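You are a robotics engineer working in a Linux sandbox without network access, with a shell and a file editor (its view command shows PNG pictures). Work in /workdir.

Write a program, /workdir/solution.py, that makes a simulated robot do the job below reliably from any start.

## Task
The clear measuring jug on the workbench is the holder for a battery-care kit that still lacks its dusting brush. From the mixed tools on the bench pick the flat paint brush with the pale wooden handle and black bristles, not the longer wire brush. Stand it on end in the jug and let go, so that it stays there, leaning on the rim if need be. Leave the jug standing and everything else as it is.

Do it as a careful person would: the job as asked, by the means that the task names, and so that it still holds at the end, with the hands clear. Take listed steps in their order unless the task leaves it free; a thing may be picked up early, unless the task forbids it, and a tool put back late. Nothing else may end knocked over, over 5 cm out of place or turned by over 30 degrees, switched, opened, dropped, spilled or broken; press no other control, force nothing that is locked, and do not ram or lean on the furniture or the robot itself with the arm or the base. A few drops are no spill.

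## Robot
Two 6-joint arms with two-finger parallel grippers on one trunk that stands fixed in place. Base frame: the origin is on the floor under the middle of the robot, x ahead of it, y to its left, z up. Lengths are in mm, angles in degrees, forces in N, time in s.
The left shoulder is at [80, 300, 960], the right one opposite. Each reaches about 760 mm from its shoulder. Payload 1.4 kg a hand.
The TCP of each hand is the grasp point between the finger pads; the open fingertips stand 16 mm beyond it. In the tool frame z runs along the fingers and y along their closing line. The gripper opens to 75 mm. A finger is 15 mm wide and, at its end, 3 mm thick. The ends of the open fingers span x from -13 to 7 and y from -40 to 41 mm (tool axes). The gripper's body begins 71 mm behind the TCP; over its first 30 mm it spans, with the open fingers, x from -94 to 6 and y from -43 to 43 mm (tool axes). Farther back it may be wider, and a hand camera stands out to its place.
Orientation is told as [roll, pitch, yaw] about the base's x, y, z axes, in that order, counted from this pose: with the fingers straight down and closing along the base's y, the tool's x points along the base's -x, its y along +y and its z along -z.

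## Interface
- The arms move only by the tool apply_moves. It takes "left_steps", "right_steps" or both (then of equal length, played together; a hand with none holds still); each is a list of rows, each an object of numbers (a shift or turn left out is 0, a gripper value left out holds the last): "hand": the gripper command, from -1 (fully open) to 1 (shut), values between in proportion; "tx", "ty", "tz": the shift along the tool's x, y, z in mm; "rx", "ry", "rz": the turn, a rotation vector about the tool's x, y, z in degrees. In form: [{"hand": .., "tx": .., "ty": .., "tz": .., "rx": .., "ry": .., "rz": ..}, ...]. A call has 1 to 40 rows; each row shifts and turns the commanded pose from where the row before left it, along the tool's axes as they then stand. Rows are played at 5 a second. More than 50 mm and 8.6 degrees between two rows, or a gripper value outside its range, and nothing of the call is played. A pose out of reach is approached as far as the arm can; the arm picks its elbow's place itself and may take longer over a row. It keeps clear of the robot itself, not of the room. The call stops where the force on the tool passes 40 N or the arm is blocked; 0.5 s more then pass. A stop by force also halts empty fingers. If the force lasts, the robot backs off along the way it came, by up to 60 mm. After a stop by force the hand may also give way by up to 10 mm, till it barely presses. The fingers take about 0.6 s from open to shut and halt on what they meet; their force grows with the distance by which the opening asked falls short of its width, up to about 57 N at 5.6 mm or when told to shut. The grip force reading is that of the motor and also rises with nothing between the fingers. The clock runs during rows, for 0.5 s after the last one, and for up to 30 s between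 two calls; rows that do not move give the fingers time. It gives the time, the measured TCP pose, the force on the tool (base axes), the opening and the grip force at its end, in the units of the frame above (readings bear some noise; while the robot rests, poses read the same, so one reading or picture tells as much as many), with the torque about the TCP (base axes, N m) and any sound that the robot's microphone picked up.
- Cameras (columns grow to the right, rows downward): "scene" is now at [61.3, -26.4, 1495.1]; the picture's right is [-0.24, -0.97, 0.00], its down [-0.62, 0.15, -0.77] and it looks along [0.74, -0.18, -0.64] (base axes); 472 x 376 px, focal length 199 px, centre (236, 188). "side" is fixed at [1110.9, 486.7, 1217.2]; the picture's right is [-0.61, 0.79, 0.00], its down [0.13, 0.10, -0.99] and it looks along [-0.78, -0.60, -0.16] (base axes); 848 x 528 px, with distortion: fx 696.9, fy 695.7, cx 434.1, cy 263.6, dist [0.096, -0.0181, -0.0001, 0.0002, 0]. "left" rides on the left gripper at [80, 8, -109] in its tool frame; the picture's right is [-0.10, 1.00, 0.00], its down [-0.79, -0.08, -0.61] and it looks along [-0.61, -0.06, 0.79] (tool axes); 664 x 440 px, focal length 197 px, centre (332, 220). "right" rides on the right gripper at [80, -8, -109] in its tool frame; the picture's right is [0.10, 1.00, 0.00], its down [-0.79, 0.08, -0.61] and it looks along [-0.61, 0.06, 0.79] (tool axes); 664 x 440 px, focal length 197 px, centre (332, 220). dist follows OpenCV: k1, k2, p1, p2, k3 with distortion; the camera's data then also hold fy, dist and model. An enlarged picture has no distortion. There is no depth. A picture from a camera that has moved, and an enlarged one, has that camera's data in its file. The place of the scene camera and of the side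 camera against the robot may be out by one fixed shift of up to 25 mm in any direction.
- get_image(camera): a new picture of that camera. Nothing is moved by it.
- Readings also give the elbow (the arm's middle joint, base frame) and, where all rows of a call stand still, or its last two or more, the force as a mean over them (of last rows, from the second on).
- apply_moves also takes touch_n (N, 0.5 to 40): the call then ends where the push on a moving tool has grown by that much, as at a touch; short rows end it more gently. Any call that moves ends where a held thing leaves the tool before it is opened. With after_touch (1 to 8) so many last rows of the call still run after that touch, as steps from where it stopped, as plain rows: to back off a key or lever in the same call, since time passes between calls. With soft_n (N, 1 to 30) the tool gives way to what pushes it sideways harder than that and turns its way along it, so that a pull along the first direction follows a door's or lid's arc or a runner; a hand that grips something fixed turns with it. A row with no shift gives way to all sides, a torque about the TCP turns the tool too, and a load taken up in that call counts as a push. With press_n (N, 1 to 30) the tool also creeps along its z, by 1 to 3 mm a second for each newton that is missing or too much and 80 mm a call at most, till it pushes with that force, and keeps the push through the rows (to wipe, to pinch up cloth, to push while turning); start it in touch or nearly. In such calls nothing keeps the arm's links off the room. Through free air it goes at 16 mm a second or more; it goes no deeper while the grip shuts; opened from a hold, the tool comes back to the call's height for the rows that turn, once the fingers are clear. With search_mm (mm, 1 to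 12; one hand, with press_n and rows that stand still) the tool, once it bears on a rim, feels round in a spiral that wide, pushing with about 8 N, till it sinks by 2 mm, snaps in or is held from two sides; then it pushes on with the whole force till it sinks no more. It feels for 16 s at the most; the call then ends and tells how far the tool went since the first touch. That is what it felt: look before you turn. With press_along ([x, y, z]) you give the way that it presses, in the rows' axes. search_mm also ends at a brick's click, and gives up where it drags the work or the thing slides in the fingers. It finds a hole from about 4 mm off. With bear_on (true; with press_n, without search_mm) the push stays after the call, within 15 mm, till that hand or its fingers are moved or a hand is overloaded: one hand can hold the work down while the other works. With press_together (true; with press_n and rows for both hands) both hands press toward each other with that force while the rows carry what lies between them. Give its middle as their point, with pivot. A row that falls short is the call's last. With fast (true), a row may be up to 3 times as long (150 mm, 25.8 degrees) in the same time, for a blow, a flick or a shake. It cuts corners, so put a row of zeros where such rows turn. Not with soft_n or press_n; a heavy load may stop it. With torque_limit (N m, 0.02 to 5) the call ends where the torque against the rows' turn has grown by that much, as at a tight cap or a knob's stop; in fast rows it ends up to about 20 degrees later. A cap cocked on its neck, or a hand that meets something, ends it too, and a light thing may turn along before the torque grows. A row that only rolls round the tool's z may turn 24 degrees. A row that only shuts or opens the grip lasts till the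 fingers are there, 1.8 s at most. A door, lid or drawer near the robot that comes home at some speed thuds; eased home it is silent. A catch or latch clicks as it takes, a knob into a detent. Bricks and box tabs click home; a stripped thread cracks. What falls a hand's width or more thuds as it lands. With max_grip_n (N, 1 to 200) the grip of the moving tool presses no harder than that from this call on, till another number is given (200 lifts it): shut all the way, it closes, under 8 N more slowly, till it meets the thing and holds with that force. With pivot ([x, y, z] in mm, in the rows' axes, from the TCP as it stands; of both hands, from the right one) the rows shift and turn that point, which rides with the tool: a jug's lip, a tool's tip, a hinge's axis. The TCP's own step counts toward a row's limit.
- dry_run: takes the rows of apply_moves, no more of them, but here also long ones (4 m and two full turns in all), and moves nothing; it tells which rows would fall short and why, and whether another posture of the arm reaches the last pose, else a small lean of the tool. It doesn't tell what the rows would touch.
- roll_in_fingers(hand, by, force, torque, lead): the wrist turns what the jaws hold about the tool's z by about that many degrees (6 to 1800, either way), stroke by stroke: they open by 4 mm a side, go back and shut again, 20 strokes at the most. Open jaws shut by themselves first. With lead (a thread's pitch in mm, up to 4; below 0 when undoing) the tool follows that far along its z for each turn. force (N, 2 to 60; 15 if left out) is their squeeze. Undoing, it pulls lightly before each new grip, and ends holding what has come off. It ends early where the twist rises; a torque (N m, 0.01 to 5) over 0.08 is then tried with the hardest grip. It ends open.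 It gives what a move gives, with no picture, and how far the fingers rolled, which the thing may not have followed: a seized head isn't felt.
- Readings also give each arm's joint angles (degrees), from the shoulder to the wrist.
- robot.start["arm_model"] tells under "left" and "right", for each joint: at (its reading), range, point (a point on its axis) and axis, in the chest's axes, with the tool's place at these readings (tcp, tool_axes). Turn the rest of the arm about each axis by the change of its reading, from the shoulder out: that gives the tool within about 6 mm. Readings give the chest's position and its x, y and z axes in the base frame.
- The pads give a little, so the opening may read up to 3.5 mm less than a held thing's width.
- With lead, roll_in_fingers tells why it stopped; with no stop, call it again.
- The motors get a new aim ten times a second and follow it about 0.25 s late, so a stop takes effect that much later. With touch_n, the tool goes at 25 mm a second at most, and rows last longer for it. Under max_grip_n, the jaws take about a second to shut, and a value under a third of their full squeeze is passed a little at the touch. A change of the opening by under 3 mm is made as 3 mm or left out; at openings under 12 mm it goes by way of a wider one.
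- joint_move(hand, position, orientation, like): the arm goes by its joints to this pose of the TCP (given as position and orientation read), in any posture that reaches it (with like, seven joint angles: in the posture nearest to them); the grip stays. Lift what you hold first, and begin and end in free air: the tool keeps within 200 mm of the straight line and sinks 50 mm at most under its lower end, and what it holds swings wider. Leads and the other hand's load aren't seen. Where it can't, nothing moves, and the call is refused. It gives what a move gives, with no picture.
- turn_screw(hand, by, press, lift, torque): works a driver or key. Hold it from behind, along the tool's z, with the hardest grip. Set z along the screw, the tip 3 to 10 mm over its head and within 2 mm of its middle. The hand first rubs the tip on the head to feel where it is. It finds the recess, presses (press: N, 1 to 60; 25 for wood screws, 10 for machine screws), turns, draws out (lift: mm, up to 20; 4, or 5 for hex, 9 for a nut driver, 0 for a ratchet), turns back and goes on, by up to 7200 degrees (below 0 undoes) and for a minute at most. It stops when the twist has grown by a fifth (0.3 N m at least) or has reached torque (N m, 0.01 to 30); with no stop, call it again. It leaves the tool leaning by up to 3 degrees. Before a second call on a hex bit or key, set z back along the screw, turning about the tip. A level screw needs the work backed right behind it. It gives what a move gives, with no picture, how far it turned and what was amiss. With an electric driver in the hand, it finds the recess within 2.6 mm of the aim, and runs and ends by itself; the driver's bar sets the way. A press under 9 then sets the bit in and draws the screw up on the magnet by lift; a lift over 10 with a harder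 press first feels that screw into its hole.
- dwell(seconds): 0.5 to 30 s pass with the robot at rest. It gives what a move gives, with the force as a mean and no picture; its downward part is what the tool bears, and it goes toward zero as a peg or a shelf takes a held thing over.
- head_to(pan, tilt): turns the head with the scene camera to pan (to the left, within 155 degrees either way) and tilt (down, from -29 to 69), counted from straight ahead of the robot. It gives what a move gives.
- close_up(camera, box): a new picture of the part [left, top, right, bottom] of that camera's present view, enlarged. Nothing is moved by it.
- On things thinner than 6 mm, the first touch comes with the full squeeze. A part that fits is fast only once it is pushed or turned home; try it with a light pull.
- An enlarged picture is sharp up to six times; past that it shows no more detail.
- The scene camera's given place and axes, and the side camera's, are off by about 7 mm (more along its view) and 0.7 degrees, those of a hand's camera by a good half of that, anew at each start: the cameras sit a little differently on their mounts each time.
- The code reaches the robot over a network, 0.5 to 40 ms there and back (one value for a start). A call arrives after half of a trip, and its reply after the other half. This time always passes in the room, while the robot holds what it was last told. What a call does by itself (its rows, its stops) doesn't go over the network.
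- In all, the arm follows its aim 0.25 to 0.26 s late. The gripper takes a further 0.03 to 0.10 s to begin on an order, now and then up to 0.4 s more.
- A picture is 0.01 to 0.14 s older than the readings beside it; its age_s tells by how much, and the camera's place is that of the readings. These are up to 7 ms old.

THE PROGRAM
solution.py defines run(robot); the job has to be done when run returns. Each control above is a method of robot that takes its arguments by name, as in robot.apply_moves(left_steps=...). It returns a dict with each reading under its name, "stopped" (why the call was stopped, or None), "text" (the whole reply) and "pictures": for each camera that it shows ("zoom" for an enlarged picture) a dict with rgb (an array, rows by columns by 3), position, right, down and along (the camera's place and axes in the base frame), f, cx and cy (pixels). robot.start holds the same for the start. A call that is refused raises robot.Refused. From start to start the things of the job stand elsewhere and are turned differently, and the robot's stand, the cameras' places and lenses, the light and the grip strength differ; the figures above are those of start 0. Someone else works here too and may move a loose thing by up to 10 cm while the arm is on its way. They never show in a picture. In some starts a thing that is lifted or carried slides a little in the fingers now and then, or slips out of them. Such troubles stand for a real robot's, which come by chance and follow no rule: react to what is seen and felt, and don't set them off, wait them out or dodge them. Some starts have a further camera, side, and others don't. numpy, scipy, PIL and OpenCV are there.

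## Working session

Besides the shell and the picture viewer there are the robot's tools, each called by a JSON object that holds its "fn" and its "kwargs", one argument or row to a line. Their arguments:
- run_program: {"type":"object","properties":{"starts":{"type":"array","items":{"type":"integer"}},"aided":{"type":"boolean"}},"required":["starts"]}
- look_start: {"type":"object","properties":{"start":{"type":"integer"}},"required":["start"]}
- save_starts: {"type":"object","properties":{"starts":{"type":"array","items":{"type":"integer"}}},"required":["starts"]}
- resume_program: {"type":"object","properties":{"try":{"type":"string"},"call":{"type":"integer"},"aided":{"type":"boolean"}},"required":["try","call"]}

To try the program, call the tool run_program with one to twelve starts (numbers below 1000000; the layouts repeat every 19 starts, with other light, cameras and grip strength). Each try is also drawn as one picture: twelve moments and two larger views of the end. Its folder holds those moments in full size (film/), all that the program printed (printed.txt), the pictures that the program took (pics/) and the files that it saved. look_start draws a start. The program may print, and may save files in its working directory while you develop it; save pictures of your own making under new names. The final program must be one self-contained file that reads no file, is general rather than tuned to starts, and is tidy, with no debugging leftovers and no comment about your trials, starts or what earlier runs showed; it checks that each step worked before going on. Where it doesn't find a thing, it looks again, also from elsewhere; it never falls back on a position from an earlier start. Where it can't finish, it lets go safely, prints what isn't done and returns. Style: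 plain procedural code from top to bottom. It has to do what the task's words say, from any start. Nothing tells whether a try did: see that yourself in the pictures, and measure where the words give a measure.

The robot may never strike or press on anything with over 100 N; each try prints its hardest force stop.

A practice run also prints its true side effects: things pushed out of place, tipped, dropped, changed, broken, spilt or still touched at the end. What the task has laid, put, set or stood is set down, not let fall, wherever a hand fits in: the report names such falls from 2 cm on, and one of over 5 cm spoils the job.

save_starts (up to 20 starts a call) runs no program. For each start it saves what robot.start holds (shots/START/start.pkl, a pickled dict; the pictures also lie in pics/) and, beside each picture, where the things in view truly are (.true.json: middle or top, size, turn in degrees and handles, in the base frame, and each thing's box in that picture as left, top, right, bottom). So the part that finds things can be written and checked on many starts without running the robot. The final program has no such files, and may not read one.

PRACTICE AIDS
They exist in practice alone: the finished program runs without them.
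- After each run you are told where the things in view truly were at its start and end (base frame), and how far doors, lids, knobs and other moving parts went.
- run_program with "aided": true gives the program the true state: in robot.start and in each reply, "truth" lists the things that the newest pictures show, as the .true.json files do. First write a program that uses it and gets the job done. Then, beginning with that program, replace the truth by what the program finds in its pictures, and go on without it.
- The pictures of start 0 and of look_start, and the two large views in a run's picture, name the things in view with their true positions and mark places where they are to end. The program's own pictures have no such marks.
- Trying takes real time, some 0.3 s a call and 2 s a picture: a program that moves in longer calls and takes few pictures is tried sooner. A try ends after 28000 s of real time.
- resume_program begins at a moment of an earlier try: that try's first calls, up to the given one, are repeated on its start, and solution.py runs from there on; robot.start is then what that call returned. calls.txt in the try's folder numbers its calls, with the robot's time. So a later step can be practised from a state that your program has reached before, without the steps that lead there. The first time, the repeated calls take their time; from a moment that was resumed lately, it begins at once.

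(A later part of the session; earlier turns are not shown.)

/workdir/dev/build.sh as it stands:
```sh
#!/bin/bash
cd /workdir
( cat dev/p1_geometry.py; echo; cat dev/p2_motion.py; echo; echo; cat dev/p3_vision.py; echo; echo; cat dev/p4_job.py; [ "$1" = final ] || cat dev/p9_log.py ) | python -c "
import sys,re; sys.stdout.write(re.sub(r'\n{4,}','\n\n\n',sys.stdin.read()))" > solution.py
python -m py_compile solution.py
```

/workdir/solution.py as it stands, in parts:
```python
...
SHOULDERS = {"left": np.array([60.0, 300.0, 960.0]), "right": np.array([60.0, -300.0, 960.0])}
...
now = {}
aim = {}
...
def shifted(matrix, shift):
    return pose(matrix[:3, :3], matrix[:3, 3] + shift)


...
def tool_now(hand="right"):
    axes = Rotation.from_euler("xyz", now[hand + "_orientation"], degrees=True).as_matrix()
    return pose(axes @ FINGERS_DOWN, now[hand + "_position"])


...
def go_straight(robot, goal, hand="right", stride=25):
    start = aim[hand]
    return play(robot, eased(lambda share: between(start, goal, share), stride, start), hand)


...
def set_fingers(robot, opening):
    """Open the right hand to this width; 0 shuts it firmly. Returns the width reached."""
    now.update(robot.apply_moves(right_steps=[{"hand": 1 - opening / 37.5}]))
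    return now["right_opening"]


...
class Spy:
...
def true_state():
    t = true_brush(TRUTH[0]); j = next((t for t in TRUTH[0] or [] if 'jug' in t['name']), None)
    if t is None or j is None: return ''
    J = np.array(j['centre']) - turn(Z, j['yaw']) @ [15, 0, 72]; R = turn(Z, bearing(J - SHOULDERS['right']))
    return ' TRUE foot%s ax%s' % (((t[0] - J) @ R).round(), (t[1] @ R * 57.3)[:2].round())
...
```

{"fn": "run_program", "kwargs": {
  "starts": [0,4,3,6,11],
  "aided": true
}}

```text
start 0: the program ran to its end; ended at 156 s after 146 calls; force stops 0; side effects: none; picture: runs/012_start0/film.png
truly, at the start (base frame, mm): paint brush middle [578.0, -195.0, 828.0], turned 169.0 degrees; measuring jug middle [630.0, 135.0, 892.0], turned -90.0 degrees; cross screwdriver middle [520.0, 220.0, 835.0], turned -90.0 degrees; insulating tape middle [660.0, 300.0, 829.0], turned -90.0 degrees; insulating tape middle [630.0, 150.0, 833.0], turned -90.0 degrees; right bench drawer middle [691.0, -337.0, 701.0], slid to 0.0 (shut 0.0, open 360.0); middle bench drawer middle [691.0, 230.0, 701.0], slid to 0.0 (shut 0.0, open 360.0); left red link clamp middle [765.0, 291.0, 827.0], turned -90.0 degrees; wing nut of the black inverter clamp middle [773.0, -299.0, 827.0], turned to 0.0 degrees (shut 0.0, open 180.0); right red link clamp middle [765.0, -211.0, 827.0], turned 90.0 degrees; wing nut of the right red link clamp middle [782.0, -241.0, 828.0], turned to -0.0 degrees (shut 0.0, open 180.0); black inverter clamp middle [790.0, -329.0, 827.0], turned -90.0 degrees; left black link clamp middle [835.0, 291.0, 827.0], turned -90.0 degrees
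truly, at the end (base frame, mm): paint brush middle [613.0, 139.0, 919.0], turned 35.0 degrees; measuring jug middle [630.0, 135.0, 892.0], turned -90.0 degrees; cross screwdriver middle [520.0, 220.0, 835.0], turned -90.0 degrees; insulating tape middle [660.0, 300.0, 829.0], turned -90.0 degrees; insulating tape middle [621.0, 144.0, 833.0], turned -90.0 degrees; right bench drawer middle [691.0, -337.0, 701.0], slid to 0.0 (shut 0.0, open 360.0); wing nut of the black inverter clamp middle [773.0, -299.0, 827.0], turned to 0.0 degrees (shut 0.0, open 180.0); left red link clamp middle [765.0, 291.0, 827.0], turned -90.0 degrees
truly, parts that move: right bench drawer slides from 0 (shut) to 360 (open) mm: 0 at the start, 0 to 0 on the way, 0 at the end; middle bench drawer slides from 0 (shut) to 360 (open) mm: 0 at the start, 0 to 0 on the way, 0 at the end; wing nut of the black inverter clamp turns from 0 (shut) to 180 (open) degrees: 0 at the start, 0 to 0 on the way, 0 at the end; wing nut of the right red link clamp turns from 0 (shut) to 180 (open) degrees: -0 at the start, -0 to -0 on the way, -0 at the end; wing nut of the left red link clamp turns from 0 (shut) to 180 (open) degrees: 0 at the start, 0 to 0 on the way, 0 at the end; wing nut of the left black link clamp turns from 0 (shut) to 180 (open) degrees: 0 at the start, 0 to 0 on the way, 0 at the end; wing nut of the right black link clamp turns from 0 (shut) to 180 (open) degrees: -0 at the start, -0 to -0 on the way, -0 at the end; multimeter dial turns from -50 (shut) to 50 (open) degrees: 0 at the start, 0 to 0 on the way, 0 at the end
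  9 pick [ 592. -193.] -10 s 78 z [20.  0.] skew 0 ease 30 fits ['0.63', '0.82', '0.69']
 16 from_hand 0.74 d[ 0  2 -4  1 -3 -3]
 18 from_hand 0.59 d[ 10 -68  -1  -1  -1  -1]
 22 from_hand 0.41 d[ 10 -51  21   3   4   2]
The brush is no longer where it was seen.
   picked False 74.9
 29 pick [ 597. -301.] 15 s 78 z [20.  0.] skew 0 ease 34 fits ['0.63', '0.82', '0.76']
 35 from_hand 0.75 d[-2 -1 -3  0 -4 -3]
 38 from_hand 0.69 d[-6 -1  2  1 -3  0]
 44 lower True [ 1.  0. 27.]
   picked True 50.2
 60 lower True [ 2.  1. 29.]
 80 pick [ 539. -351.] 94 s 176 z [-20.  -6.] skew 0 ease 22 fits ['0.63', '0.82', '0.71']
 86 from_hand 0.77 d[ 4  5 -5  2  3 -2]
 89 from_hand 0.77 d[0 6 2 0 0 0]
 93 lower True [ 1. -1. 28.]
   picked True 30.0
 97 in_hand 0.64 d[-1 -5 -1 -1 -3  2]
109 over_jug 0.63 d[-28  -6  -2   0   4   1] foot[-11. -11. 159.] ax[-13.   2.] jug ['0.73', '0.65'] TRUE foot[-14. -13. 161.] ax[-12.   4.]
113 over_jug 0.63 d[ 0 -1  0  0  1  0] foot[-18.  -2. 160.] ax[-12.   0.] jug ['0.72', '0.65'] TRUE foot[-19.  -5. 162.] ax[-12.   4.]
116 over_jug 0.64 d[0 3 0 1 0 0] foot[-16.   2. 163.] ax[-13.   1.] jug ['0.72', '0.64'] TRUE foot[-17.   1. 163.] ax[-13.   2.]
120 over_jug 0.63 d[ 0  0  0  0  0 -1] foot[-16.   1. 161.] ax[-13.  -1.] jug ['0.73', '0.64'] TRUE foot[-17.  -1. 162.] ax[-13.   2.]
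123 over_jug 0.62 d[ 0 -2 -1  0  0  0] foot[-13.  -1. 161.] ax[-13.  -0.] jug ['0.73', '0.65'] TRUE foot[-15.  -2. 162.] ax[-13.   2.]
127 over_jug 0.59 d[0 1 1 0 0 2] foot[-17.  -2. 107.] ax[-13.   2.] jug ['0.67', '0.64'] TRUE foot[-17.  -2. 109.] ax[-13.   2.]
137 lower False [ 1. -1.  0.]
release  TRUE foot[-14.  -3.  24.] ax[-14.   2.]
149 stands 0.77 d[-17   0  -1   2 -10   2] foot[36. -5. 12.] ax[-30.   2.] jug ['0.82', '0.63'] TRUE foot[36. -1.  5.] ax[-29.   2.]
The brush stands in the jug.

start 4: the program ran to its end; ended at 86 s after 73 calls; force stops 0; side effects: none; picture: runs/012_start4/film.png
truly, at the start (base frame, mm): paint brush middle [577.0, -230.0, 828.0], turned 82.0 degrees; measuring jug middle [580.0, 85.0, 892.0], turned -90.0 degrees; cross screwdriver middle [470.0, 170.0, 835.0], turned -90.0 degrees; insulating tape middle [610.0, 250.0, 829.0], turned -90.0 degrees; insulating tape middle [580.0, 100.0, 833.0], turned -90.0 degrees; wing nut of the left red link clamp middle [698.0, 270.0, 827.0], turned to 0.0 degrees (shut 0.0, open 180.0); right bench drawer middle [641.0, -387.0, 701.0], slid to 0.0 (shut 0.0, open 360.0); right red link clamp middle [715.0, -261.0, 827.0], turned 90.0 degrees; left red link clamp middle [715.0, 241.0, 827.0], turned -90.0 degrees; middle bench drawer middle [641.0, 180.0, 701.0], slid to 0.0 (shut 0.0, open 360.0); wing nut of the black inverter clamp middle [723.0, -349.0, 827.0], turned to 0.0 degrees (shut 0.0, open 180.0); wing nut of the right red link clamp middle [732.0, -291.0, 828.0], turned to -0.0 degrees (shut 0.0, open 180.0); black inverter clamp middle [740.0, -379.0, 827.0], turned -90.0 degrees; wing nut of the left black link clamp middle [768.0, 270.0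, 827.0], turned to 0.0 degrees (shut 0.0, open 180.0); right black link clamp middle [785.0, -261.0, 827.0], turned 90.0 degrees; multimeter dial middle [785.0, 365.0, 861.0], turned to 0.0 degrees (shut -50.0, open 50.0)
truly, at the end (base frame, mm): paint brush middle [548.0, 70.0, 949.0], turned 37.0 degrees; measuring jug middle [580.0, 85.0, 892.0], turned -90.0 degrees; cross screwdriver middle [470.0, 170.0, 835.0], turned -90.0 degrees; insulating tape middle [610.0, 250.0, 829.0], turned -90.0 degrees; wing nut of the black inverter clamp middle [723.0, -349.0, 827.0], turned to 0.0 degrees (shut 0.0, open 180.0); black inverter clamp middle [740.0, -379.0, 827.0], turned -90.0 degrees; wing nut of the left red link clamp middle [698.0, 270.0, 827.0], turned to 0.0 degrees (shut 0.0, open 180.0); right bench drawer middle [641.0, -387.0, 701.0], slid to 0.0 (shut 0.0, open 360.0); right red link clamp middle [715.0, -261.0, 827.0], turned 90.0 degrees; wing nut of the right red link clamp middle [732.0, -291.0, 828.0], turned to -0.0 degrees (shut 0.0, open 180.0); left red link clamp middle [715.0, 241.0, 827.0], turned -90.0 degrees; multimeter dial middle [785.0, 365.0, 861.0], turned to 0.0 degrees (shut -50.0, open 50.0); insulating tape middle [580.0, 100.0, 833.0], turned -90.0 degrees
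truly, parts that move: wing nut of the left red link clamp turns from 0 (shut) to 180 (open) degrees: 0 at the start, 0 to 0 on the way, 0 at the end; right bench drawer slides from 0 (shut) to 360 (open) mm: 0 at the start, 0 to 0 on the way, 0 at the end; middle bench drawer slides from 0 (shut) to 360 (open) mm: 0 at the start, 0 to 0 on the way, 0 at the end; wing nut of the black inverter clamp turns from 0 (shut) to 180 (open) degrees: 0 at the start, 0 to 0 on the way, 0 at the end; wing nut of the right red link clamp turns from 0 (shut) to 180 (open) degrees: -0 at the start, -0 to -0 on the way, -0 at the end; wing nut of the left black link clamp turns from 0 (shut) to 180 (open) degrees: 0 at the start, 0 to 0 on the way, 0 at the end; multimeter dial turns from -50 (shut) to 50 (open) degrees: 0 at the start, 0 to 0 on the way, 0 at the end; wing nut of the right black link clamp turns from 0 (shut) to 180 (open) degrees: -0 at the start, -0 to -0 on the way, -0 at the end
 19 pick [ 575. -245.] -98 s 176 z [-20.   6.] skew 0 ease 20 fits ['0.62', '0.77', '0.72']
 23 from_hand 0.72 d[-14   2  14   1   3   1]
 26 from_hand 0.75 d[ 1 -4  1  3  2  0]
 34 lower True [-0. -1. 13.]
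   picked True 30.0
 37 in_hand 0.68 d[ 1 -2  4  2  6 -4]
 51 over_jug 0.64 d[-13  -7 -19   2   1   5] foot[  5. -19. 182.] ax[-12.   5.] jug ['0.74', '0.69'] TRUE foot[  4. -22. 182.] ax[-13.   6.]
 54 over_jug 0.62 d[ 3  4  1 -1  1  1] foot[-20.   3. 166.] ax[-11.   1.] jug ['0.70', '0.67'] TRUE foot[-16.  -0. 165.] ax[-13.   0.]
 58 over_jug 0.64 d[-1  2 -1 -1  1 -1] foot[-13.   3. 164.] ax[-13.  -1.] jug ['0.70', '0.66'] TRUE foot[-12.   1. 163.] ax[-14.  -1.]
 61 over_jug 0.63 d[-1 -2  2  2 -2  0] foot[-10.  -1. 107.] ax[-16.  -0.] jug ['0.64', '0.67'] TRUE foot[-11.  -3. 107.] ax[-16.  -0.]
 68 lower False [-0. -1.  1.]
release  TRUE foot[-15.  -5.  23.] ax[-13.   0.]
 78 stands 0.80 d[20 -6  0  3  0  5] foot[  1. -17.  36.] ax[-21.   5.] jug ['0.74', '0.67'] TRUE foot[-12.  -5.  24.] ax[-16.   0.]
The brush stands in the jug.

start 3: the program ran to its end; ended at 138 s after 121 calls; force stops 0; side effects: none; picture: runs/012_start3/film.png
truly, at the start (base frame, mm): paint brush middle [595.0, -251.0, 828.0], turned -18.0 degrees; measuring jug middle [630.0, 85.0, 892.0], turned -90.0 degrees; cross screwdriver middle [520.0, 170.0, 835.0], turned -90.0 degrees; insulating tape middle [660.0, 250.0, 829.0], turned -90.0 degrees; insulating tape middle [630.0, 100.0, 833.0], turned -90.0 degrees; wing nut of the left red link clamp middle [748.0, 270.0, 827.0], turned to 0.0 degrees (shut 0.0, open 180.0); right bench drawer middle [691.0, -387.0, 701.0], slid to 0.0 (shut 0.0, open 360.0); middle bench drawer middle [691.0, 180.0, 701.0], slid to 0.0 (shut 0.0, open 360.0); right red link clamp middle [765.0, -261.0, 827.0], turned 90.0 degrees; left red link clamp middle [765.0, 241.0, 827.0], turned -90.0 degrees; wing nut of the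 black inverter clamp middle [773.0, -349.0, 827.0], turned to 0.0 degrees (shut 0.0, open 180.0); wing nut of the right red link clamp middle [782.0, -291.0, 828.0], turned to -0.0 degrees (shut 0.0, open 180.0); black inverter clamp middle [790.0, -379.0, 827.0], turned -90.0 degrees; wing nut of the left black link clamp middle [818.0, 270.0, 827.0], turned to 0.0 degrees (shut 0.0, open 180.0); right black link clamp middle [835.0, -261.0, 827.0], turned 90.0 degrees; multimeter dial middle [835.0, 365.0, 861.0], turned to 0.0 degrees (shut -50.0, open 50.0)
truly, at the end (base frame, mm): paint brush middle [594.0, 73.0, 949.0], turned 36.0 degrees; measuring jug middle [630.0, 85.0, 892.0], turned -90.0 degrees; cross screwdriver middle [520.0, 170.0, 835.0], turned -90.0 degrees; insulating tape middle [660.0, 250.0, 829.0], turned -90.0 degrees; wing nut of the black inverter clamp middle [773.0, -349.0, 827.0], turned to 0.0 degrees (shut 0.0, open 180.0); right bench drawer middle [691.0, -387.0, 701.0], slid to 0.0 (shut 0.0, open 360.0); black inverter clamp middle [790.0, -379.0, 827.0], turned -90.0 degrees; wing nut of the left red link clamp middle [748.0, 270.0, 827.0], turned to 0.0 degrees (shut 0.0, open 180.0)
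truly, parts that move: wing nut of the left red link clamp turns from 0 (shut) to 180 (open) degrees: 0 at the start, 0 to 0 on the way, 0 at the end; right bench drawer slides from 0 (shut) to 360 (open) mm: 0 at the start, 0 to 0 on the way, 0 at the end; middle bench drawer slides from 0 (shut) to 360 (open) mm: 0 at the start, 0 to 0 on the way, 0 at the end; wing nut of the black inverter clamp turns from 0 (shut) to 180 (open) degrees: 0 at the start, 0 to 0 on the way, 0 at the end; wing nut of the right red link clamp turns from 0 (shut) to 180 (open) degrees: -0 at the start, -0 to -0 on the way, -0 at the end; wing nut of the left black link clamp turns from 0 (shut) to 180 (open) degrees: 0 at the start, 0 to 0 on the way, 0 at the end; multimeter dial turns from -50 (shut) to 50 (open) degrees: 0 at the start, 0 to 0 on the way, 0 at the end; wing nut of the right black link clamp turns from 0 (shut) to 180 (open) degrees: -0 at the start, -0 to -0 on the way, -0 at the end
  9 pick [ 599. -265.] 163 s 78 z [-29.   0.] skew 0 ease 22 fits ['0.61', '0.78', '0.69']
 16 from_hand 0.72 d[ 15 -16  10  -1  -4   1]
 20 from_hand 0.67 d[-1 -2 -2  2 -3  0]
 30 lower True [ 0. -0. 16.]
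   picked True 50.2
 50 lower True [ 1.  1. 27.]
 69 pick [ 532. -259.] -106 s 176 z [-20.   0.] skew 0 ease 20 fits ['0.62', '0.79', '0.78']
 74 from_hand 0.71 d[ 4  9  6 -1  1  1]
 77 from_hand 0.73 d[ 3  0 -4  0  3  0]
 84 lower True [ 0.  0. 20.]
   picked True 29.8
 88 in_hand 0.60 d[1 3 1 1 2 1]
100 over_jug 0.69 d[-9 -9 -6  1 -2 -1] foot[ -2.  -8. 187.] ax[-16.  -1.] jug ['0.75', '0.64'] TRUE foot[ -5.  -7. 187.] ax[-15.  -0.]
104 over_jug 0.67 d[1 2 0 0 0 0] foot[-15.   2. 164.] ax[-13.   0.] jug ['0.72', '0.62'] TRUE foot[-15.   3. 165.] ax[-13.   0.]
108 over_jug 0.62 d[-2  4  0 -1  0  1] foot[-14.   3. 109.] ax[-13.   1.] jug ['0.73', '0.62'] TRUE foot[-16.   5. 109.] ax[-12.  -0.]
119 lower False [ 1. -0.  0.]
release  TRUE foot[-13.  -0.  24.] ax[-13.  -0.]
130 stands 0.78 d[25 -4  1  6 -3  4] foot[  3. -14.  43.] ax[-23.   4.] jug ['0.74', '0.61'] TRUE foot[-13.  -1.  24.] ax[-17.  -0.]
The brush stands in the jug.

start 6: the program ran to its end; ended at 139 s after 117 calls; force stops 0; side effects: none; picture: runs/012_start6/film.png
truly, at the start (base frame, mm): paint brush middle [505.0, -90.0, 828.0], turned 159.0 degrees; measuring jug middle [530.0, 85.0, 892.0], turned -90.0 degrees; cross screwdriver middle [420.0, 170.0, 835.0], turned -90.0 degrees; insulating tape middle [560.0, 250.0, 829.0], turned -90.0 degrees; insulating tape middle [530.0, 100.0, 833.0], turned -90.0 degrees; wing nut of the left red link clamp middle [648.0, 270.0, 827.0], turned to 0.0 degrees (shut 0.0, open 180.0); right red link clamp middle [665.0, -261.0, 827.0], turned 90.0 degrees; left red link clamp middle [665.0, 241.0, 827.0], turned -90.0 degrees; right bench drawer middle [591.0, -387.0, 701.0], slid to 0.0 (shut 0.0, open 360.0); wing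 nut of the black inverter clamp middle [673.0, -349.0, 827.0], turned to 0.0 degrees (shut 0.0, open 180.0); wing nut of the right red link clamp middle [682.0, -291.0, 828.0], turned to -0.0 degrees (shut 0.0, open 180.0); middle bench drawer middle [591.0, 180.0, 701.0], slid to 0.0 (shut 0.0, open 360.0); black inverter clamp middle [690.0, -379.0, 827.0], turned -90.0 degrees; multimeter dial middle [735.0, 365.0, 861.0], turned to 0.0 degrees (shut -50.0, open 50.0); right black link clamp middle [735.0, -261.0, 827.0], turned 90.0 degrees; left black link clamp middle [735.0, 241.0, 827.0], turned -90.0 degrees
truly, at the end (base frame, mm): paint brush middle [514.0, 88.0, 919.0], turned 38.0 degrees; measuring jug middle [530.0, 85.0, 892.0], turned -90.0 degrees; insulating tape middle [560.0, 250.0, 829.0], turned -90.0 degrees; cross screwdriver middle [420.0, 170.0, 835.0], turned -90.0 degrees; wing nut of the black inverter clamp middle [673.0, -349.0, 827.0], turned to 0.0 degrees (shut 0.0, open 180.0); black inverter clamp middle [690.0, -379.0, 827.0], turned -90.0 degrees; right bench drawer middle [591.0, -387.0, 701.0], slid to 0.0 (shut 0.0, open 360.0); wing nut of the right red link clamp middle [682.0, -291.0, 828.0], turned to -0.0 degrees (shut 0.0, open 180.0); right red link clamp middle [665.0, -261.0, 827.0], turned 90.0 degrees; multimeter dial middle [735.0, 365.0, 861.0], turned to 0.0 degrees (shut -50.0, open 50.0); left red link clamp middle [665.0, 241.0, 827.0], turned -90.0 degrees; insulating tape middle [520.0, 93.0, 833.0], turned -91.0 degrees; multimeter middle [766.0, 365.0, 837.0], turned -90.0 degrees; right black link clamp middle [735.0, -261.0, 827.0], turned 90.0 degrees; wing nut of the right black link clamp middle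 [752.0, -291.0, 828.0], turned to -0.0 degrees (shut 0.0, open 180.0); left black link clamp middle [735.0, 241.0, 827.0], turned -90.0 degrees
truly, parts that move: wing nut of the left red link clamp turns from 0 (shut) to 180 (open) degrees: 0 at the start, 0 to 0 on the way, 0 at the end; right bench drawer slides from 0 (shut) to 360 (open) mm: 0 at the start, 0 to 0 on the way, 0 at the end; wing nut of the black inverter clamp turns from 0 (shut) to 180 (open) degrees: 0 at the start, 0 to 0 on the way, 0 at the end; wing nut of the right red link clamp turns from 0 (shut) to 180 (open) degrees: -0 at the start, -0 to -0 on the way, -0 at the end; middle bench drawer slides from 0 (shut) to 360 (open) mm: 0 at the start, 0 to 0 on the way, 0 at the end; multimeter dial turns from -50 (shut) to 50 (open) degrees: 0 at the start, 0 to 0 on the way, 0 at the end; wing nut of the right black link clamp turns from 0 (shut) to 180 (open) degrees: -0 at the start, -0 to -0 on the way, -0 at the end; wing nut of the left black link clamp turns from 0 (shut) to 180 (open) degrees: 0 at the start, 0 to 0 on the way, 0 at the end
  9 pick [511. -89.] -20 s 78 z [ 0. 10.] skew 0 ease 16 fits ['0.66', '0.81', '0.77']
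 16 from_hand 0.77 d[-8  6 -2  1  2 -1]
 19 from_hand 0.33 d[-55 -13   2   1  -1  -2]
The brush is no longer where it was seen.
   picked False 75.1
 27 pick [ 483. -134.] -20 s 78 z [10.  0.] skew 0 ease 27 fits ['0.67', '0.81', '0.74']
 35 from_hand 0.73 d[ 1 -2 -8  1  3 -1]
 38 from_hand 0.71 d[ 6 -4  1  1  3  0]
 43 lower True [-1.  0. 26.]
   picked True 50.0
 60 lower True [ 1. -1. 26.]
 78 pick [ 467. -262.] -89 s 176 z [-12.   0.] skew 0 ease 20 fits ['0.67', '0.81', '0.75']
 82 from_hand 0.65 d[ 2  5  5  1  3 -2]
 84 from_hand 0.64 d[ 4  1 -6  0  4  0]
 91 lower True [ 1.  0. 26.]
   picked True 29.7
 95 in_hand 0.62 d[ 4  5 -3  1  5  0]
107 over_jug 0.63 d[ 0  4 -5 -3 -3  2] foot[ -0.  -1. 189.] ax[-16.   2.] jug ['0.72', '0.67'] TRUE foot[ -1.  -0. 189.] ax[-16.   1.]
109 over_jug 0.63 d[ 0  1 -1  0  0  0] foot[ -9.   0. 164.] ax[-14.   0.] jug ['0.75', '0.64'] TRUE foot[ -9.   1. 164.] ax[-14.  -1.]
114 over_jug 0.66 d[-1 -2 -1  2  1 -1] foot[-13.   1. 107.] ax[-12.  -1.] jug ['0.68', '0.64'] TRUE foot[-13.  -0. 108.] ax[-13.  -1.]
121 lower False [-0.  0.  1.]
release  TRUE foot[-13.  -2.  24.] ax[-14.   0.]
132 stands 0.78 d[-19  -2   0  -1 -11   5] foot[ 37. -12.  11.] ax[-30.   5.] jug ['0.82', '0.64'] TRUE foot[37. -3.  5.] ax[-29.   2.]
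The brush stands in the jug.

start 11: the program ran to its end; ended at 163 s after 141 calls; force stops 0; side effects: red tape was pushed out of place; measuring jug was pushed out of place; picture: runs/012_start11/film.png
truly, at the start (base frame, mm): paint brush middle [561.0, -103.0, 828.0], turned -90.0 degrees; measuring jug middle [580.0, 135.0, 892.0], turned -90.0 degrees; cross screwdriver middle [470.0, 220.0, 835.0], turned -90.0 degrees; insulating tape middle [610.0, 300.0, 829.0], turned -90.0 degrees; insulating tape middle [580.0, 150.0, 833.0], turned -90.0 degrees; right bench drawer middle [641.0, -337.0, 701.0], slid to 0.0 (shut 0.0, open 360.0); middle bench drawer middle [641.0, 230.0, 701.0], slid to 0.0 (shut 0.0, open 360.0); left red link clamp middle [715.0, 291.0, 827.0], turned -90.0 degrees; wing nut of the black inverter clamp middle [723.0, -299.0, 827.0], turned to 0.0 degrees (shut 0.0, open 180.0); right red link clamp middle [715.0, -211.0, 827.0], turned 90.0 degrees; wing nut of the right red link clamp middle [732.0, -241.0, 828.0], turned to -0.0 degrees (shut 0.0, open 180.0); black inverter clamp middle [740.0, -329.0, 827.0], turned -90.0 degrees; left black link clamp middle [785.0, 291.0, 827.0], turned -90.0 degrees; right black link clamp middle [785.0, -211.0, 827.0], turned 90.0 degrees; wing nut of the right black link clamp middle [802.0, -241.0, 828.0], turned to -0.0 degrees (shut 0.0, open 180.0); red link cable middle [723.0, 40.0, 826.0]
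truly, at the end (base frame, mm): paint brush middle [599.0, 67.0, 919.0], turned 90.0 degrees; measuring jug middle [592.0, 93.0, 899.0], turned -83.0 degrees; cross screwdriver middle [470.0, 220.0, 835.0], turned -90.0 degrees; insulating tape middle [610.0, 300.0, 829.0], turned -90.0 degrees; left red link clamp middle [715.0, 291.0, 827.0], turned -90.0 degrees; insulating tape middle [576.0, 120.0, 849.0], turned -46.0 degrees; wing nut of the black inverter clamp middle [723.0, -299.0, 827.0], turned to 0.0 degrees (shut 0.0, open 180.0); black inverter clamp middle [740.0, -329.0, 827.0], turned -90.0 degrees; right bench drawer middle [641.0, -337.0, 701.0], slid to 0.0 (shut 0.0, open 360.0); multimeter dial middle [785.0, 415.0, 861.0], turned to 0.0 degrees (shut -50.0, open 50.0); wing nut of the right red link clamp middle [732.0, -241.0, 828.0], turned to -0.0 degrees (shut 0.0, open 180.0); right red link clamp middle [715.0, -211.0, 827.0], turned 90.0 degrees
truly, parts that move: right bench drawer slides from 0 (shut) to 360 (open) mm: 0 at the start, 0 to 0 on the way, 0 at the end; middle bench drawer slides from 0 (shut) to 360 (open) mm: 0 at the start, 0 to 0 on the way, 0 at the end; wing nut of the black inverter clamp turns from 0 (shut) to 180 (open) degrees: 0 at the start, 0 to 0 on the way, 0 at the end; wing nut of the right red link clamp turns from 0 (shut) to 180 (open) degrees: -0 at the start, -0 to -0 on the way, -0 at the end; wing nut of the right black link clamp turns from 0 (shut) to 180 (open) degrees: -0 at the start, -0 to -0 on the way, -0 at the end; multimeter dial turns from -50 (shut) to 50 (open) degrees: 0 at the start, 0 to 0 on the way, 0 at the end; wing nut of the left red link clamp turns from 0 (shut) to 180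 (open) degrees: 0 at the start, 0 to 0 on the way, 0 at the end; wing nut of the left black link clamp turns from 0 (shut) to 180 (open) degrees: 0 at the start, 0 to 0 on the way, 0 at the end
  9 pick [ 561. -103.] 90 s 78 z [29. -4.] skew 0 ease 22 fits ['0.66', '0.82', '0.76']
 18 from_hand 0.74 d[-4  3 -3  0  1  2]
 22 from_hand 0.47 d[-75   5 -17  -1  -2   1]
The brush is no longer where it was seen.
   picked False 75.0
 31 pick [474. -57.] 90 s 78 z [15.  0.] skew 0 ease 23 fits ['0.67', '0.82', '0.76']
 40 from_hand 0.69 d[ 0  1 -3  0  1  2]
 43 from_hand 0.70 d[ 2 -2 -2  2  1  0]
 49 lower True [ 1.  0. 26.]
   picked True 50.5
 65 lower True [ 2.  2. 26.]
 86 pick [ 476. -311.] 87 s 176 z [-20.  -6.] skew 0 ease 21 fits ['0.67', '0.82', '0.75']
 92 from_hand 0.78 d[-1  3  3  1  2  2]
 94 from_hand 0.72 d[ 2 -4 -1  0  2  0]
101 lower True [ 0. -0. 26.]
   picked True 29.4
104 in_hand 0.64 d[ 0  0 -1  0  1  2]
115 over_jug 0.68 d[ 9  6  5  1 -2 -3] foot[-16.   8. 204.] ax[-16.  -3.] jug ['0.75', '0.69'] TRUE foot[-15.   9. 205.] ax[-16.  -2.]
119 over_jug 0.65 d[ 0  2  1 -1 -1  1] foot[ -9.   2. 164.] ax[-14.   0.] jug ['0.69', '0.66'] TRUE foot[-11.   2. 164.] ax[-13.  -0.]
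The right hand stopped short: stopped in row 6 (right hand): the held thing left the tool; the commanded pose is now the measured one
122 over_jug 0.17 d[-3  0  5  1  2 -2] foot[-15.   6. 107.] ax[-13.  -2.] jug ['0.61', '0.68'] TRUE foot[ 17. -15.  26.] ax[-28.   2.]
132 lower True [ 1.  1. 27.]
Not done: the paint brush wasn't found on the bench.
```

```bash
cd /workdir; tail -22 runs/012_start6/calls.txt | paste - - - -; echo; tail -50 runs/012_start11/calls.txt | head -30 | paste - - - -; python dev/show.py 4 0.62 '(look_at_jug|let_go|survey):.*' runs/012_start11@118-150
```

```text
96 113.6 s get_image	97 113.6 s close_up	98 113.8 s get_image	99 113.9 s close_up
100 116.3 s apply_moves	101 117.0 s apply_moves	102 117.8 s apply_moves	103 118.5 s apply_moves
104 119.2 s apply_moves	105 119.9 s apply_moves	106 120.7 s apply_moves	107 120.7 s get_image
108 120.7 s close_up	109 121.6 s apply_moves	110 122.5 s apply_moves	111 125.9 s apply_moves
112 131.7 s apply_moves	113 131.7 s get_image	114 131.7 s close_up	115 131.9 s get_image
116 131.9 s close_up	117 139.1 s apply_moves		

92 119.0 s close_up	93 119.2 s get_image	94 119.2 s close_up	95 122.0 s apply_moves
96 122.0 s get_image	97 122.1 s close_up	98 122.3 s get_image	99 122.3 s close_up
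100 124.8 s apply_moves	101 125.6 s apply_moves	102 126.3 s apply_moves	103 127.0 s apply_moves
104 127.7 s apply_moves	105 128.4 s apply_moves	106 129.2 s apply_moves	107 129.9 s apply_moves
108 130.6 s apply_moves	109 131.3 s apply_moves	110 132.0 s apply_moves	111 133.2 s apply_moves
112 140.3 s apply_moves	113 146.9 s apply_moves	114 147.9 s head_to	115 147.9 s get_image
116 147.9 s close_up	117 148.5 s get_image	118 148.5 s close_up	119 150.1 s get_image
120 150.1 s close_up	121 152.2 s head_to		
7
```

View /workdir/m.png

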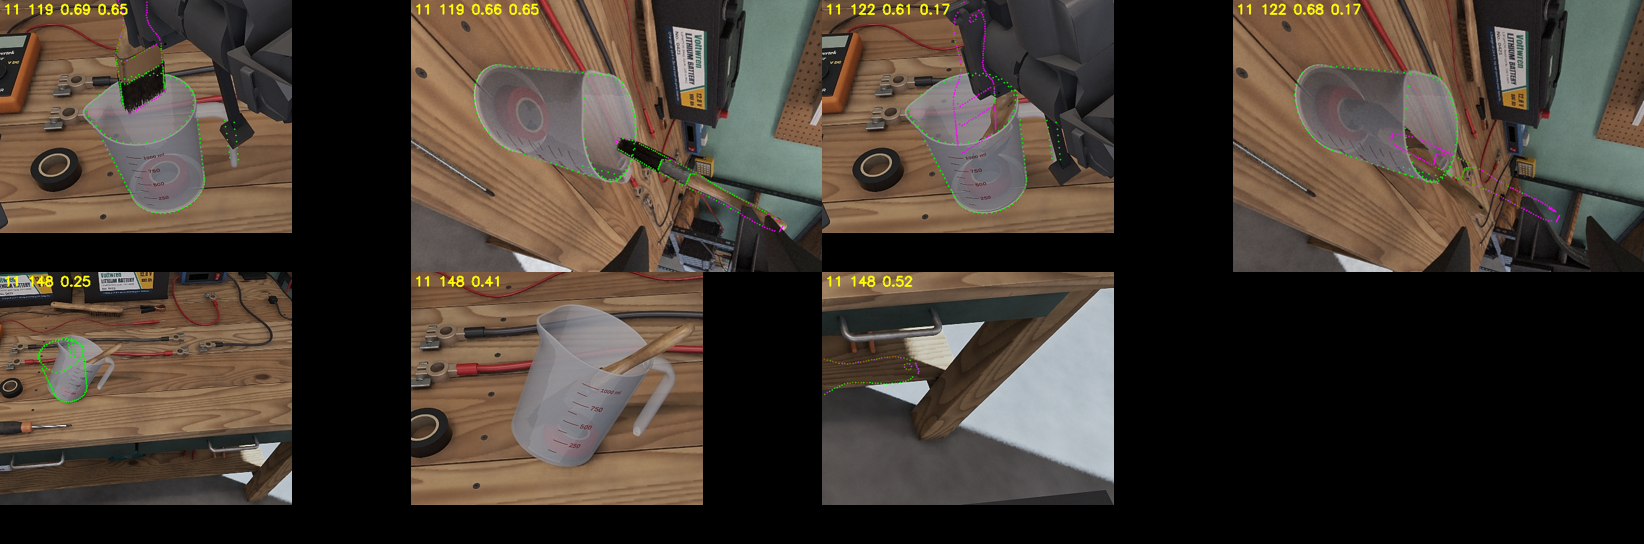

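```bash
cd /workdir; dev/build.sh; cat >> solution.py <<'E'
def run(robot):
    robot=Spy(robot); now.update(robot.start); now.update(robot.dwell(seconds=0.5)); aim.update({h: tool_now(h) for h in SHOULDERS})
    def st(tag):
        robot.get_image(camera='left'); print(tag,true_state(),now['right_opening'],tool_now()[:3,3],[(t['centre'],t.get('tilt')) for t in TRUTH[0] if 'jug' in t['name'] or 'tape' in t['name'] and t['centre'][2]>831])
    st('start')
    for o in(36,45,75):
        set_fingers(robot,o); st(o)
    now.update(robot.dwell(seconds=4)); st('dwell')
    go_straight(robot, shifted(aim["right"], 25 * Z - 100 * aim["right"][:3, 2]), stride=12); st('back')
    now.update(robot.dwell(seconds=20)); st('dwell')
E
```

```text
(no output)
```

{"fn": "resume_program", "kwargs": {
  "try": "012_start11",
  "call": 95,
  "aided": true
}}

```text
start 11: the program ran to its end; ended at 154 s after 14 calls; force stops 0; side effects: none; picture: runs/013_start11/film.png
truly, at the start (base frame, mm): paint brush middle [561.0, -103.0, 828.0], turned -90.0 degrees; measuring jug middle [580.0, 135.0, 892.0], turned -90.0 degrees; cross screwdriver middle [470.0, 220.0, 835.0], turned -90.0 degrees; insulating tape middle [610.0, 300.0, 829.0], turned -90.0 degrees; insulating tape middle [580.0, 150.0, 833.0], turned -90.0 degrees; right bench drawer middle [641.0, -337.0, 701.0], slid to 0.0 (shut 0.0, open 360.0); middle bench drawer middle [641.0, 230.0, 701.0], slid to 0.0 (shut 0.0, open 360.0); left red link clamp middle [715.0, 291.0, 827.0], turned -90.0 degrees; wing nut of the black inverter clamp middle [723.0, -299.0, 827.0], turned to 0.0 degrees (shut 0.0, open 180.0); right red link clamp middle [715.0, -211.0, 827.0], turned 90.0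 degrees; wing nut of the right red link clamp middle [732.0, -241.0, 828.0], turned to -0.0 degrees (shut 0.0, open 180.0); black inverter clamp middle [740.0, -329.0, 827.0], turned -90.0 degrees; left black link clamp middle [785.0, 291.0, 827.0], turned -90.0 degrees; right black link clamp middle [785.0, -211.0, 827.0], turned 90.0 degrees; wing nut of the right black link clamp middle [802.0, -241.0, 828.0], turned to -0.0 degrees (shut 0.0, open 180.0); red link cable middle [723.0, 40.0, 826.0]
truly, at the end (base frame, mm): paint brush middle [560.0, 119.0, 942.0], turned 35.0 degrees; measuring jug middle [580.0, 135.0, 892.0], turned -90.0 degrees; cross screwdriver middle [470.0, 220.0, 835.0], turned -90.0 degrees; insulating tape middle [581.0, 150.0, 833.0], turned -90.0 degrees; insulating tape middle [610.0, 300.0, 829.0], turned -90.0 degrees; red link cable middle [723.0, 40.0, 826.0]; left red link clamp middle [715.0, 291.0, 827.0], turned -90.0 degrees
truly, parts that move: right bench drawer slides from 0 (shut) to 360 (open) mm: 0 at the start, 0 to 0 on the way, 0 at the end; middle bench drawer slides from 0 (shut) to 360 (open) mm: 0 at the start, 0 to 0 on the way, 0 at the end; wing nut of the black inverter clamp turns from 0 (shut) to 180 (open) degrees: 0 at the start, 0 to 0 on the way, 0 at the end; wing nut of the right red link clamp turns from 0 (shut) to 180 (open) degrees: -0 at the start, -0 to -0 on the way, -0 at the end; wing nut of the right black link clamp turns from 0 (shut) to 180 (open) degrees: -0 at the start, -0 to -0 on the way, -0 at the end
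start  TRUE foot[ 17. -15.  26.] ax[-28.   2.] 0.0 [ 536.   109.3 1094.4] [([580.0, 135.0, 892.0], 0), ([581.0, 150.0, 833.0], 0)]
36  TRUE foot[ 17. -15.  26.] ax[-28.   2.] 36.0 [ 536.   109.3 1094.3] [([580.0, 135.0, 892.0], 0), ([581.0, 150.0, 833.0], 0)]
45  TRUE foot[ 17. -15.  26.] ax[-28.   2.] 45.0 [ 536.   109.3 1094.4] [([580.0, 135.0, 892.0], 0), ([581.0, 150.0, 833.0], 0)]
75  TRUE foot[ 17. -15.  26.] ax[-28.   2.] 75.0 [ 536.   109.3 1094.3] [([580.0, 135.0, 892.0], 0), ([581.0, 150.0, 833.0], 0)]
dwell  TRUE foot[ 17. -15.  26.] ax[-28.   2.] 75.0 [ 536.1  109.3 1094.3] [([580.0, 135.0, 892.0], 0), ([581.0, 150.0, 833.0], 0)]
back  TRUE foot[ 17. -15.  26.] ax[-28.   2.] 75.0 [ 458.3   52.6 1130.2] [([580.0, 135.0, 892.0], 0), ([581.0, 150.0, 833.0], 0)]
dwell  TRUE foot[ 17. -15.  26.] ax[-28.   2.] 75.0 [ 457.2   52.8 1129.5] [([580.0, 135.0, 892.0], 0), ([581.0, 150.0, 833.0], 0)]
```

{"fn": "resume_program", "kwargs": {
  "try": "012_start6",
  "call": 106,
  "aided": true
}}

```text
start 6: the program ran to its end; ended at 153 s after 14 calls; force stops 0; side effects: none; picture: runs/014_start6/film.png
truly, at the start (base frame, mm): paint brush middle [505.0, -90.0, 828.0], turned 159.0 degrees; measuring jug middle [530.0, 85.0, 892.0], turned -90.0 degrees; cross screwdriver middle [420.0, 170.0, 835.0], turned -90.0 degrees; insulating tape middle [560.0, 250.0, 829.0], turned -90.0 degrees; insulating tape middle [530.0, 100.0, 833.0], turned -90.0 degrees; wing nut of the left red link clamp middle [648.0, 270.0, 827.0], turned to 0.0 degrees (shut 0.0, open 180.0); right red link clamp middle [665.0, -261.0, 827.0], turned 90.0 degrees; left red link clamp middle [665.0, 241.0, 827.0], turned -90.0 degrees; right bench drawer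 middle [591.0, -387.0, 701.0], slid to 0.0 (shut 0.0, open 360.0); wing nut of the black inverter clamp middle [673.0, -349.0, 827.0], turned to 0.0 degrees (shut 0.0, open 180.0); wing nut of the right red link clamp middle [682.0, -291.0, 828.0], turned to -0.0 degrees (shut 0.0, open 180.0); middle bench drawer middle [591.0, 180.0, 701.0], slid to 0.0 (shut 0.0, open 360.0); black inverter clamp middle [690.0, -379.0, 827.0], turned -90.0 degrees; multimeter dial middle [735.0, 365.0, 861.0], turned to 0.0 degrees (shut -50.0, open 50.0); right black link clamp middle [735.0, -261.0, 827.0], turned 90.0 degrees; left black link clamp middle [735.0, 241.0, 827.0], turned -90.0 degrees
truly, at the end (base frame, mm): paint brush middle [497.0, 71.0, 949.0], turned 40.0 degrees; measuring jug middle [530.0, 85.0, 892.0], turned -90.0 degrees; insulating tape middle [530.0, 100.0, 833.0], turned -90.0 degrees; cross screwdriver middle [420.0, 170.0, 835.0], turned -90.0 degrees; red link cable middle [673.0, -10.0, 826.0]; insulating tape middle [560.0, 250.0, 829.0], turned -90.0 degrees; black link cable middle [743.0, -10.0, 826.0]; left red link clamp middle [665.0, 241.0, 827.0], turned -90.0 degrees; right red link clamp middle [665.0, -261.0, 827.0], turned 90.0 degrees; middle bench drawer middle [591.0, 180.0, 701.0], slid to 0.0 (shut 0.0, open 360.0); wing nut of the right red link clamp middle [682.0, -291.0, 828.0], turned to -0.0 degrees (shut 0.0, open 180.0)
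truly, parts that move: wing nut of the left red link clamp turns from 0 (shut) to 180 (open) degrees: 0 at the start, 0 to 0 on the way, 0 at the end; right bench drawer slides from 0 (shut) to 360 (open) mm: 0 at the start, 0 to 0 on the way, 0 at the end; wing nut of the black inverter clamp turns from 0 (shut) to 180 (open) degrees: 0 at the start, 0 to 0 on the way, 0 at the end; wing nut of the right red link clamp turns from 0 (shut) to 180 (open) degrees: -0 at the start, -0 to -0 on the way, -0 at the end; middle bench drawer slides from 0 (shut) to 360 (open) mm: 0 at the start, 0 to 0 on the way, 0 at the end; multimeter dial turns from -50 (shut) to 50 (open) degrees: 0 at the start, 0 to 0 on the way, 0 at the end; wing nut of the right black link clamp turns from 0 (shut) to 180 (open) degrees: -0 at the start, -0 to -0 on the way, -0 at the end
start  TRUE foot[-13.  -2.  24.] ax[-14.   0.] 29.7 [ 486.1   55.7 1007.3] [([530.0, 85.0, 892.0], 0), ([530.0, 100.0, 833.0], 0)]
36  TRUE foot[-9. -1. 25.] ax[-18.   0.] 35.6 [ 486.8   55.8 1012. ] [([530.0, 85.0, 892.0], 0), ([530.0, 100.0, 833.0], 0)]
45  TRUE foot[-9. -1. 25.] ax[-18.   0.] 44.6 [ 486.9   55.5 1012. ] [([530.0, 85.0, 892.0], 0), ([530.0, 100.0, 833.0], 0)]
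75  TRUE foot[-9. -1. 25.] ax[-18.   0.] 74.7 [ 486.9   55.6 1011.8] [([530.0, 85.0, 892.0], 0), ([530.0, 100.0, 833.0], 0)]
dwell  TRUE foot[-9. -1. 25.] ax[-18.   0.] 74.7 [ 486.9   55.7 1011.7] [([530.0, 85.0, 892.0], 0), ([530.0, 100.0, 833.0], 0)]
back  TRUE foot[-9. -1. 25.] ax[-18.   0.] 74.7 [ 412.1   -7.6 1025.9] [([530.0, 85.0, 892.0], 0), ([530.0, 100.0, 833.0], 0)]
dwell  TRUE foot[-9. -1. 25.] ax[-18.   0.] 74.7 [ 411.5   -7.6 1025.5] [([530.0, 85.0, 892.0], 0), ([530.0, 100.0, 833.0], 0)]
```

```bash
cd /workdir; ls; ls dev runs; cat dev/build.sh; wc -l dev/p*.py
```

```text
__pycache__
dev
m.png
m1.png
pics
runs
shots
solution.py
start0
summ.py
dev:
base.py
build.sh
exp1.py
exp2.py
exp3.py
exp4.py
kin.py
ml.py
mt.py
p1_geometry.py
p2_motion.py
p3_vision.py
p4_job.py
p9_log.py
show.py
t1.py
t10.py
t11.py
t12.py
t13.py
t14.py
t15.py
t16.py
t17.py
t18.py
t2.py
t3.py
t4.py
t5.py
t6.py
t7.py
t8.py
t8b.py
t9.py
util.py

runs:
002_start0
003_start0
004_start0
005_start0
006_start0
007_start0
008_start0
009_start1
009_start13
009_start5
010_start0
010_start2
010_start4
011_start0
012_start0
012_start11
012_start3
012_start4
012_start6
013_start11
014_start6
#!/bin/bash
cd /workdir
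( cat dev/p1_geometry.py; echo; cat dev/p2_motion.py; echo; echo; cat dev/p3_vision.py; echo; echo; cat dev/p4_job.py; [ "$1" = final ] || cat dev/p9_log.py ) | python -c "
import sys,re; sys.stdout.write(re.sub(r'\n{4,}','\n\n\n',sys.stdin.read()))" > solution.py
python -m py_compile solution.py
  135 dev/p1_geometry.py
  121 dev/p2_motion.py
  283 dev/p3_vision.py
  225 dev/p4_job.py
   52 dev/p9_log.py
  816 total
```

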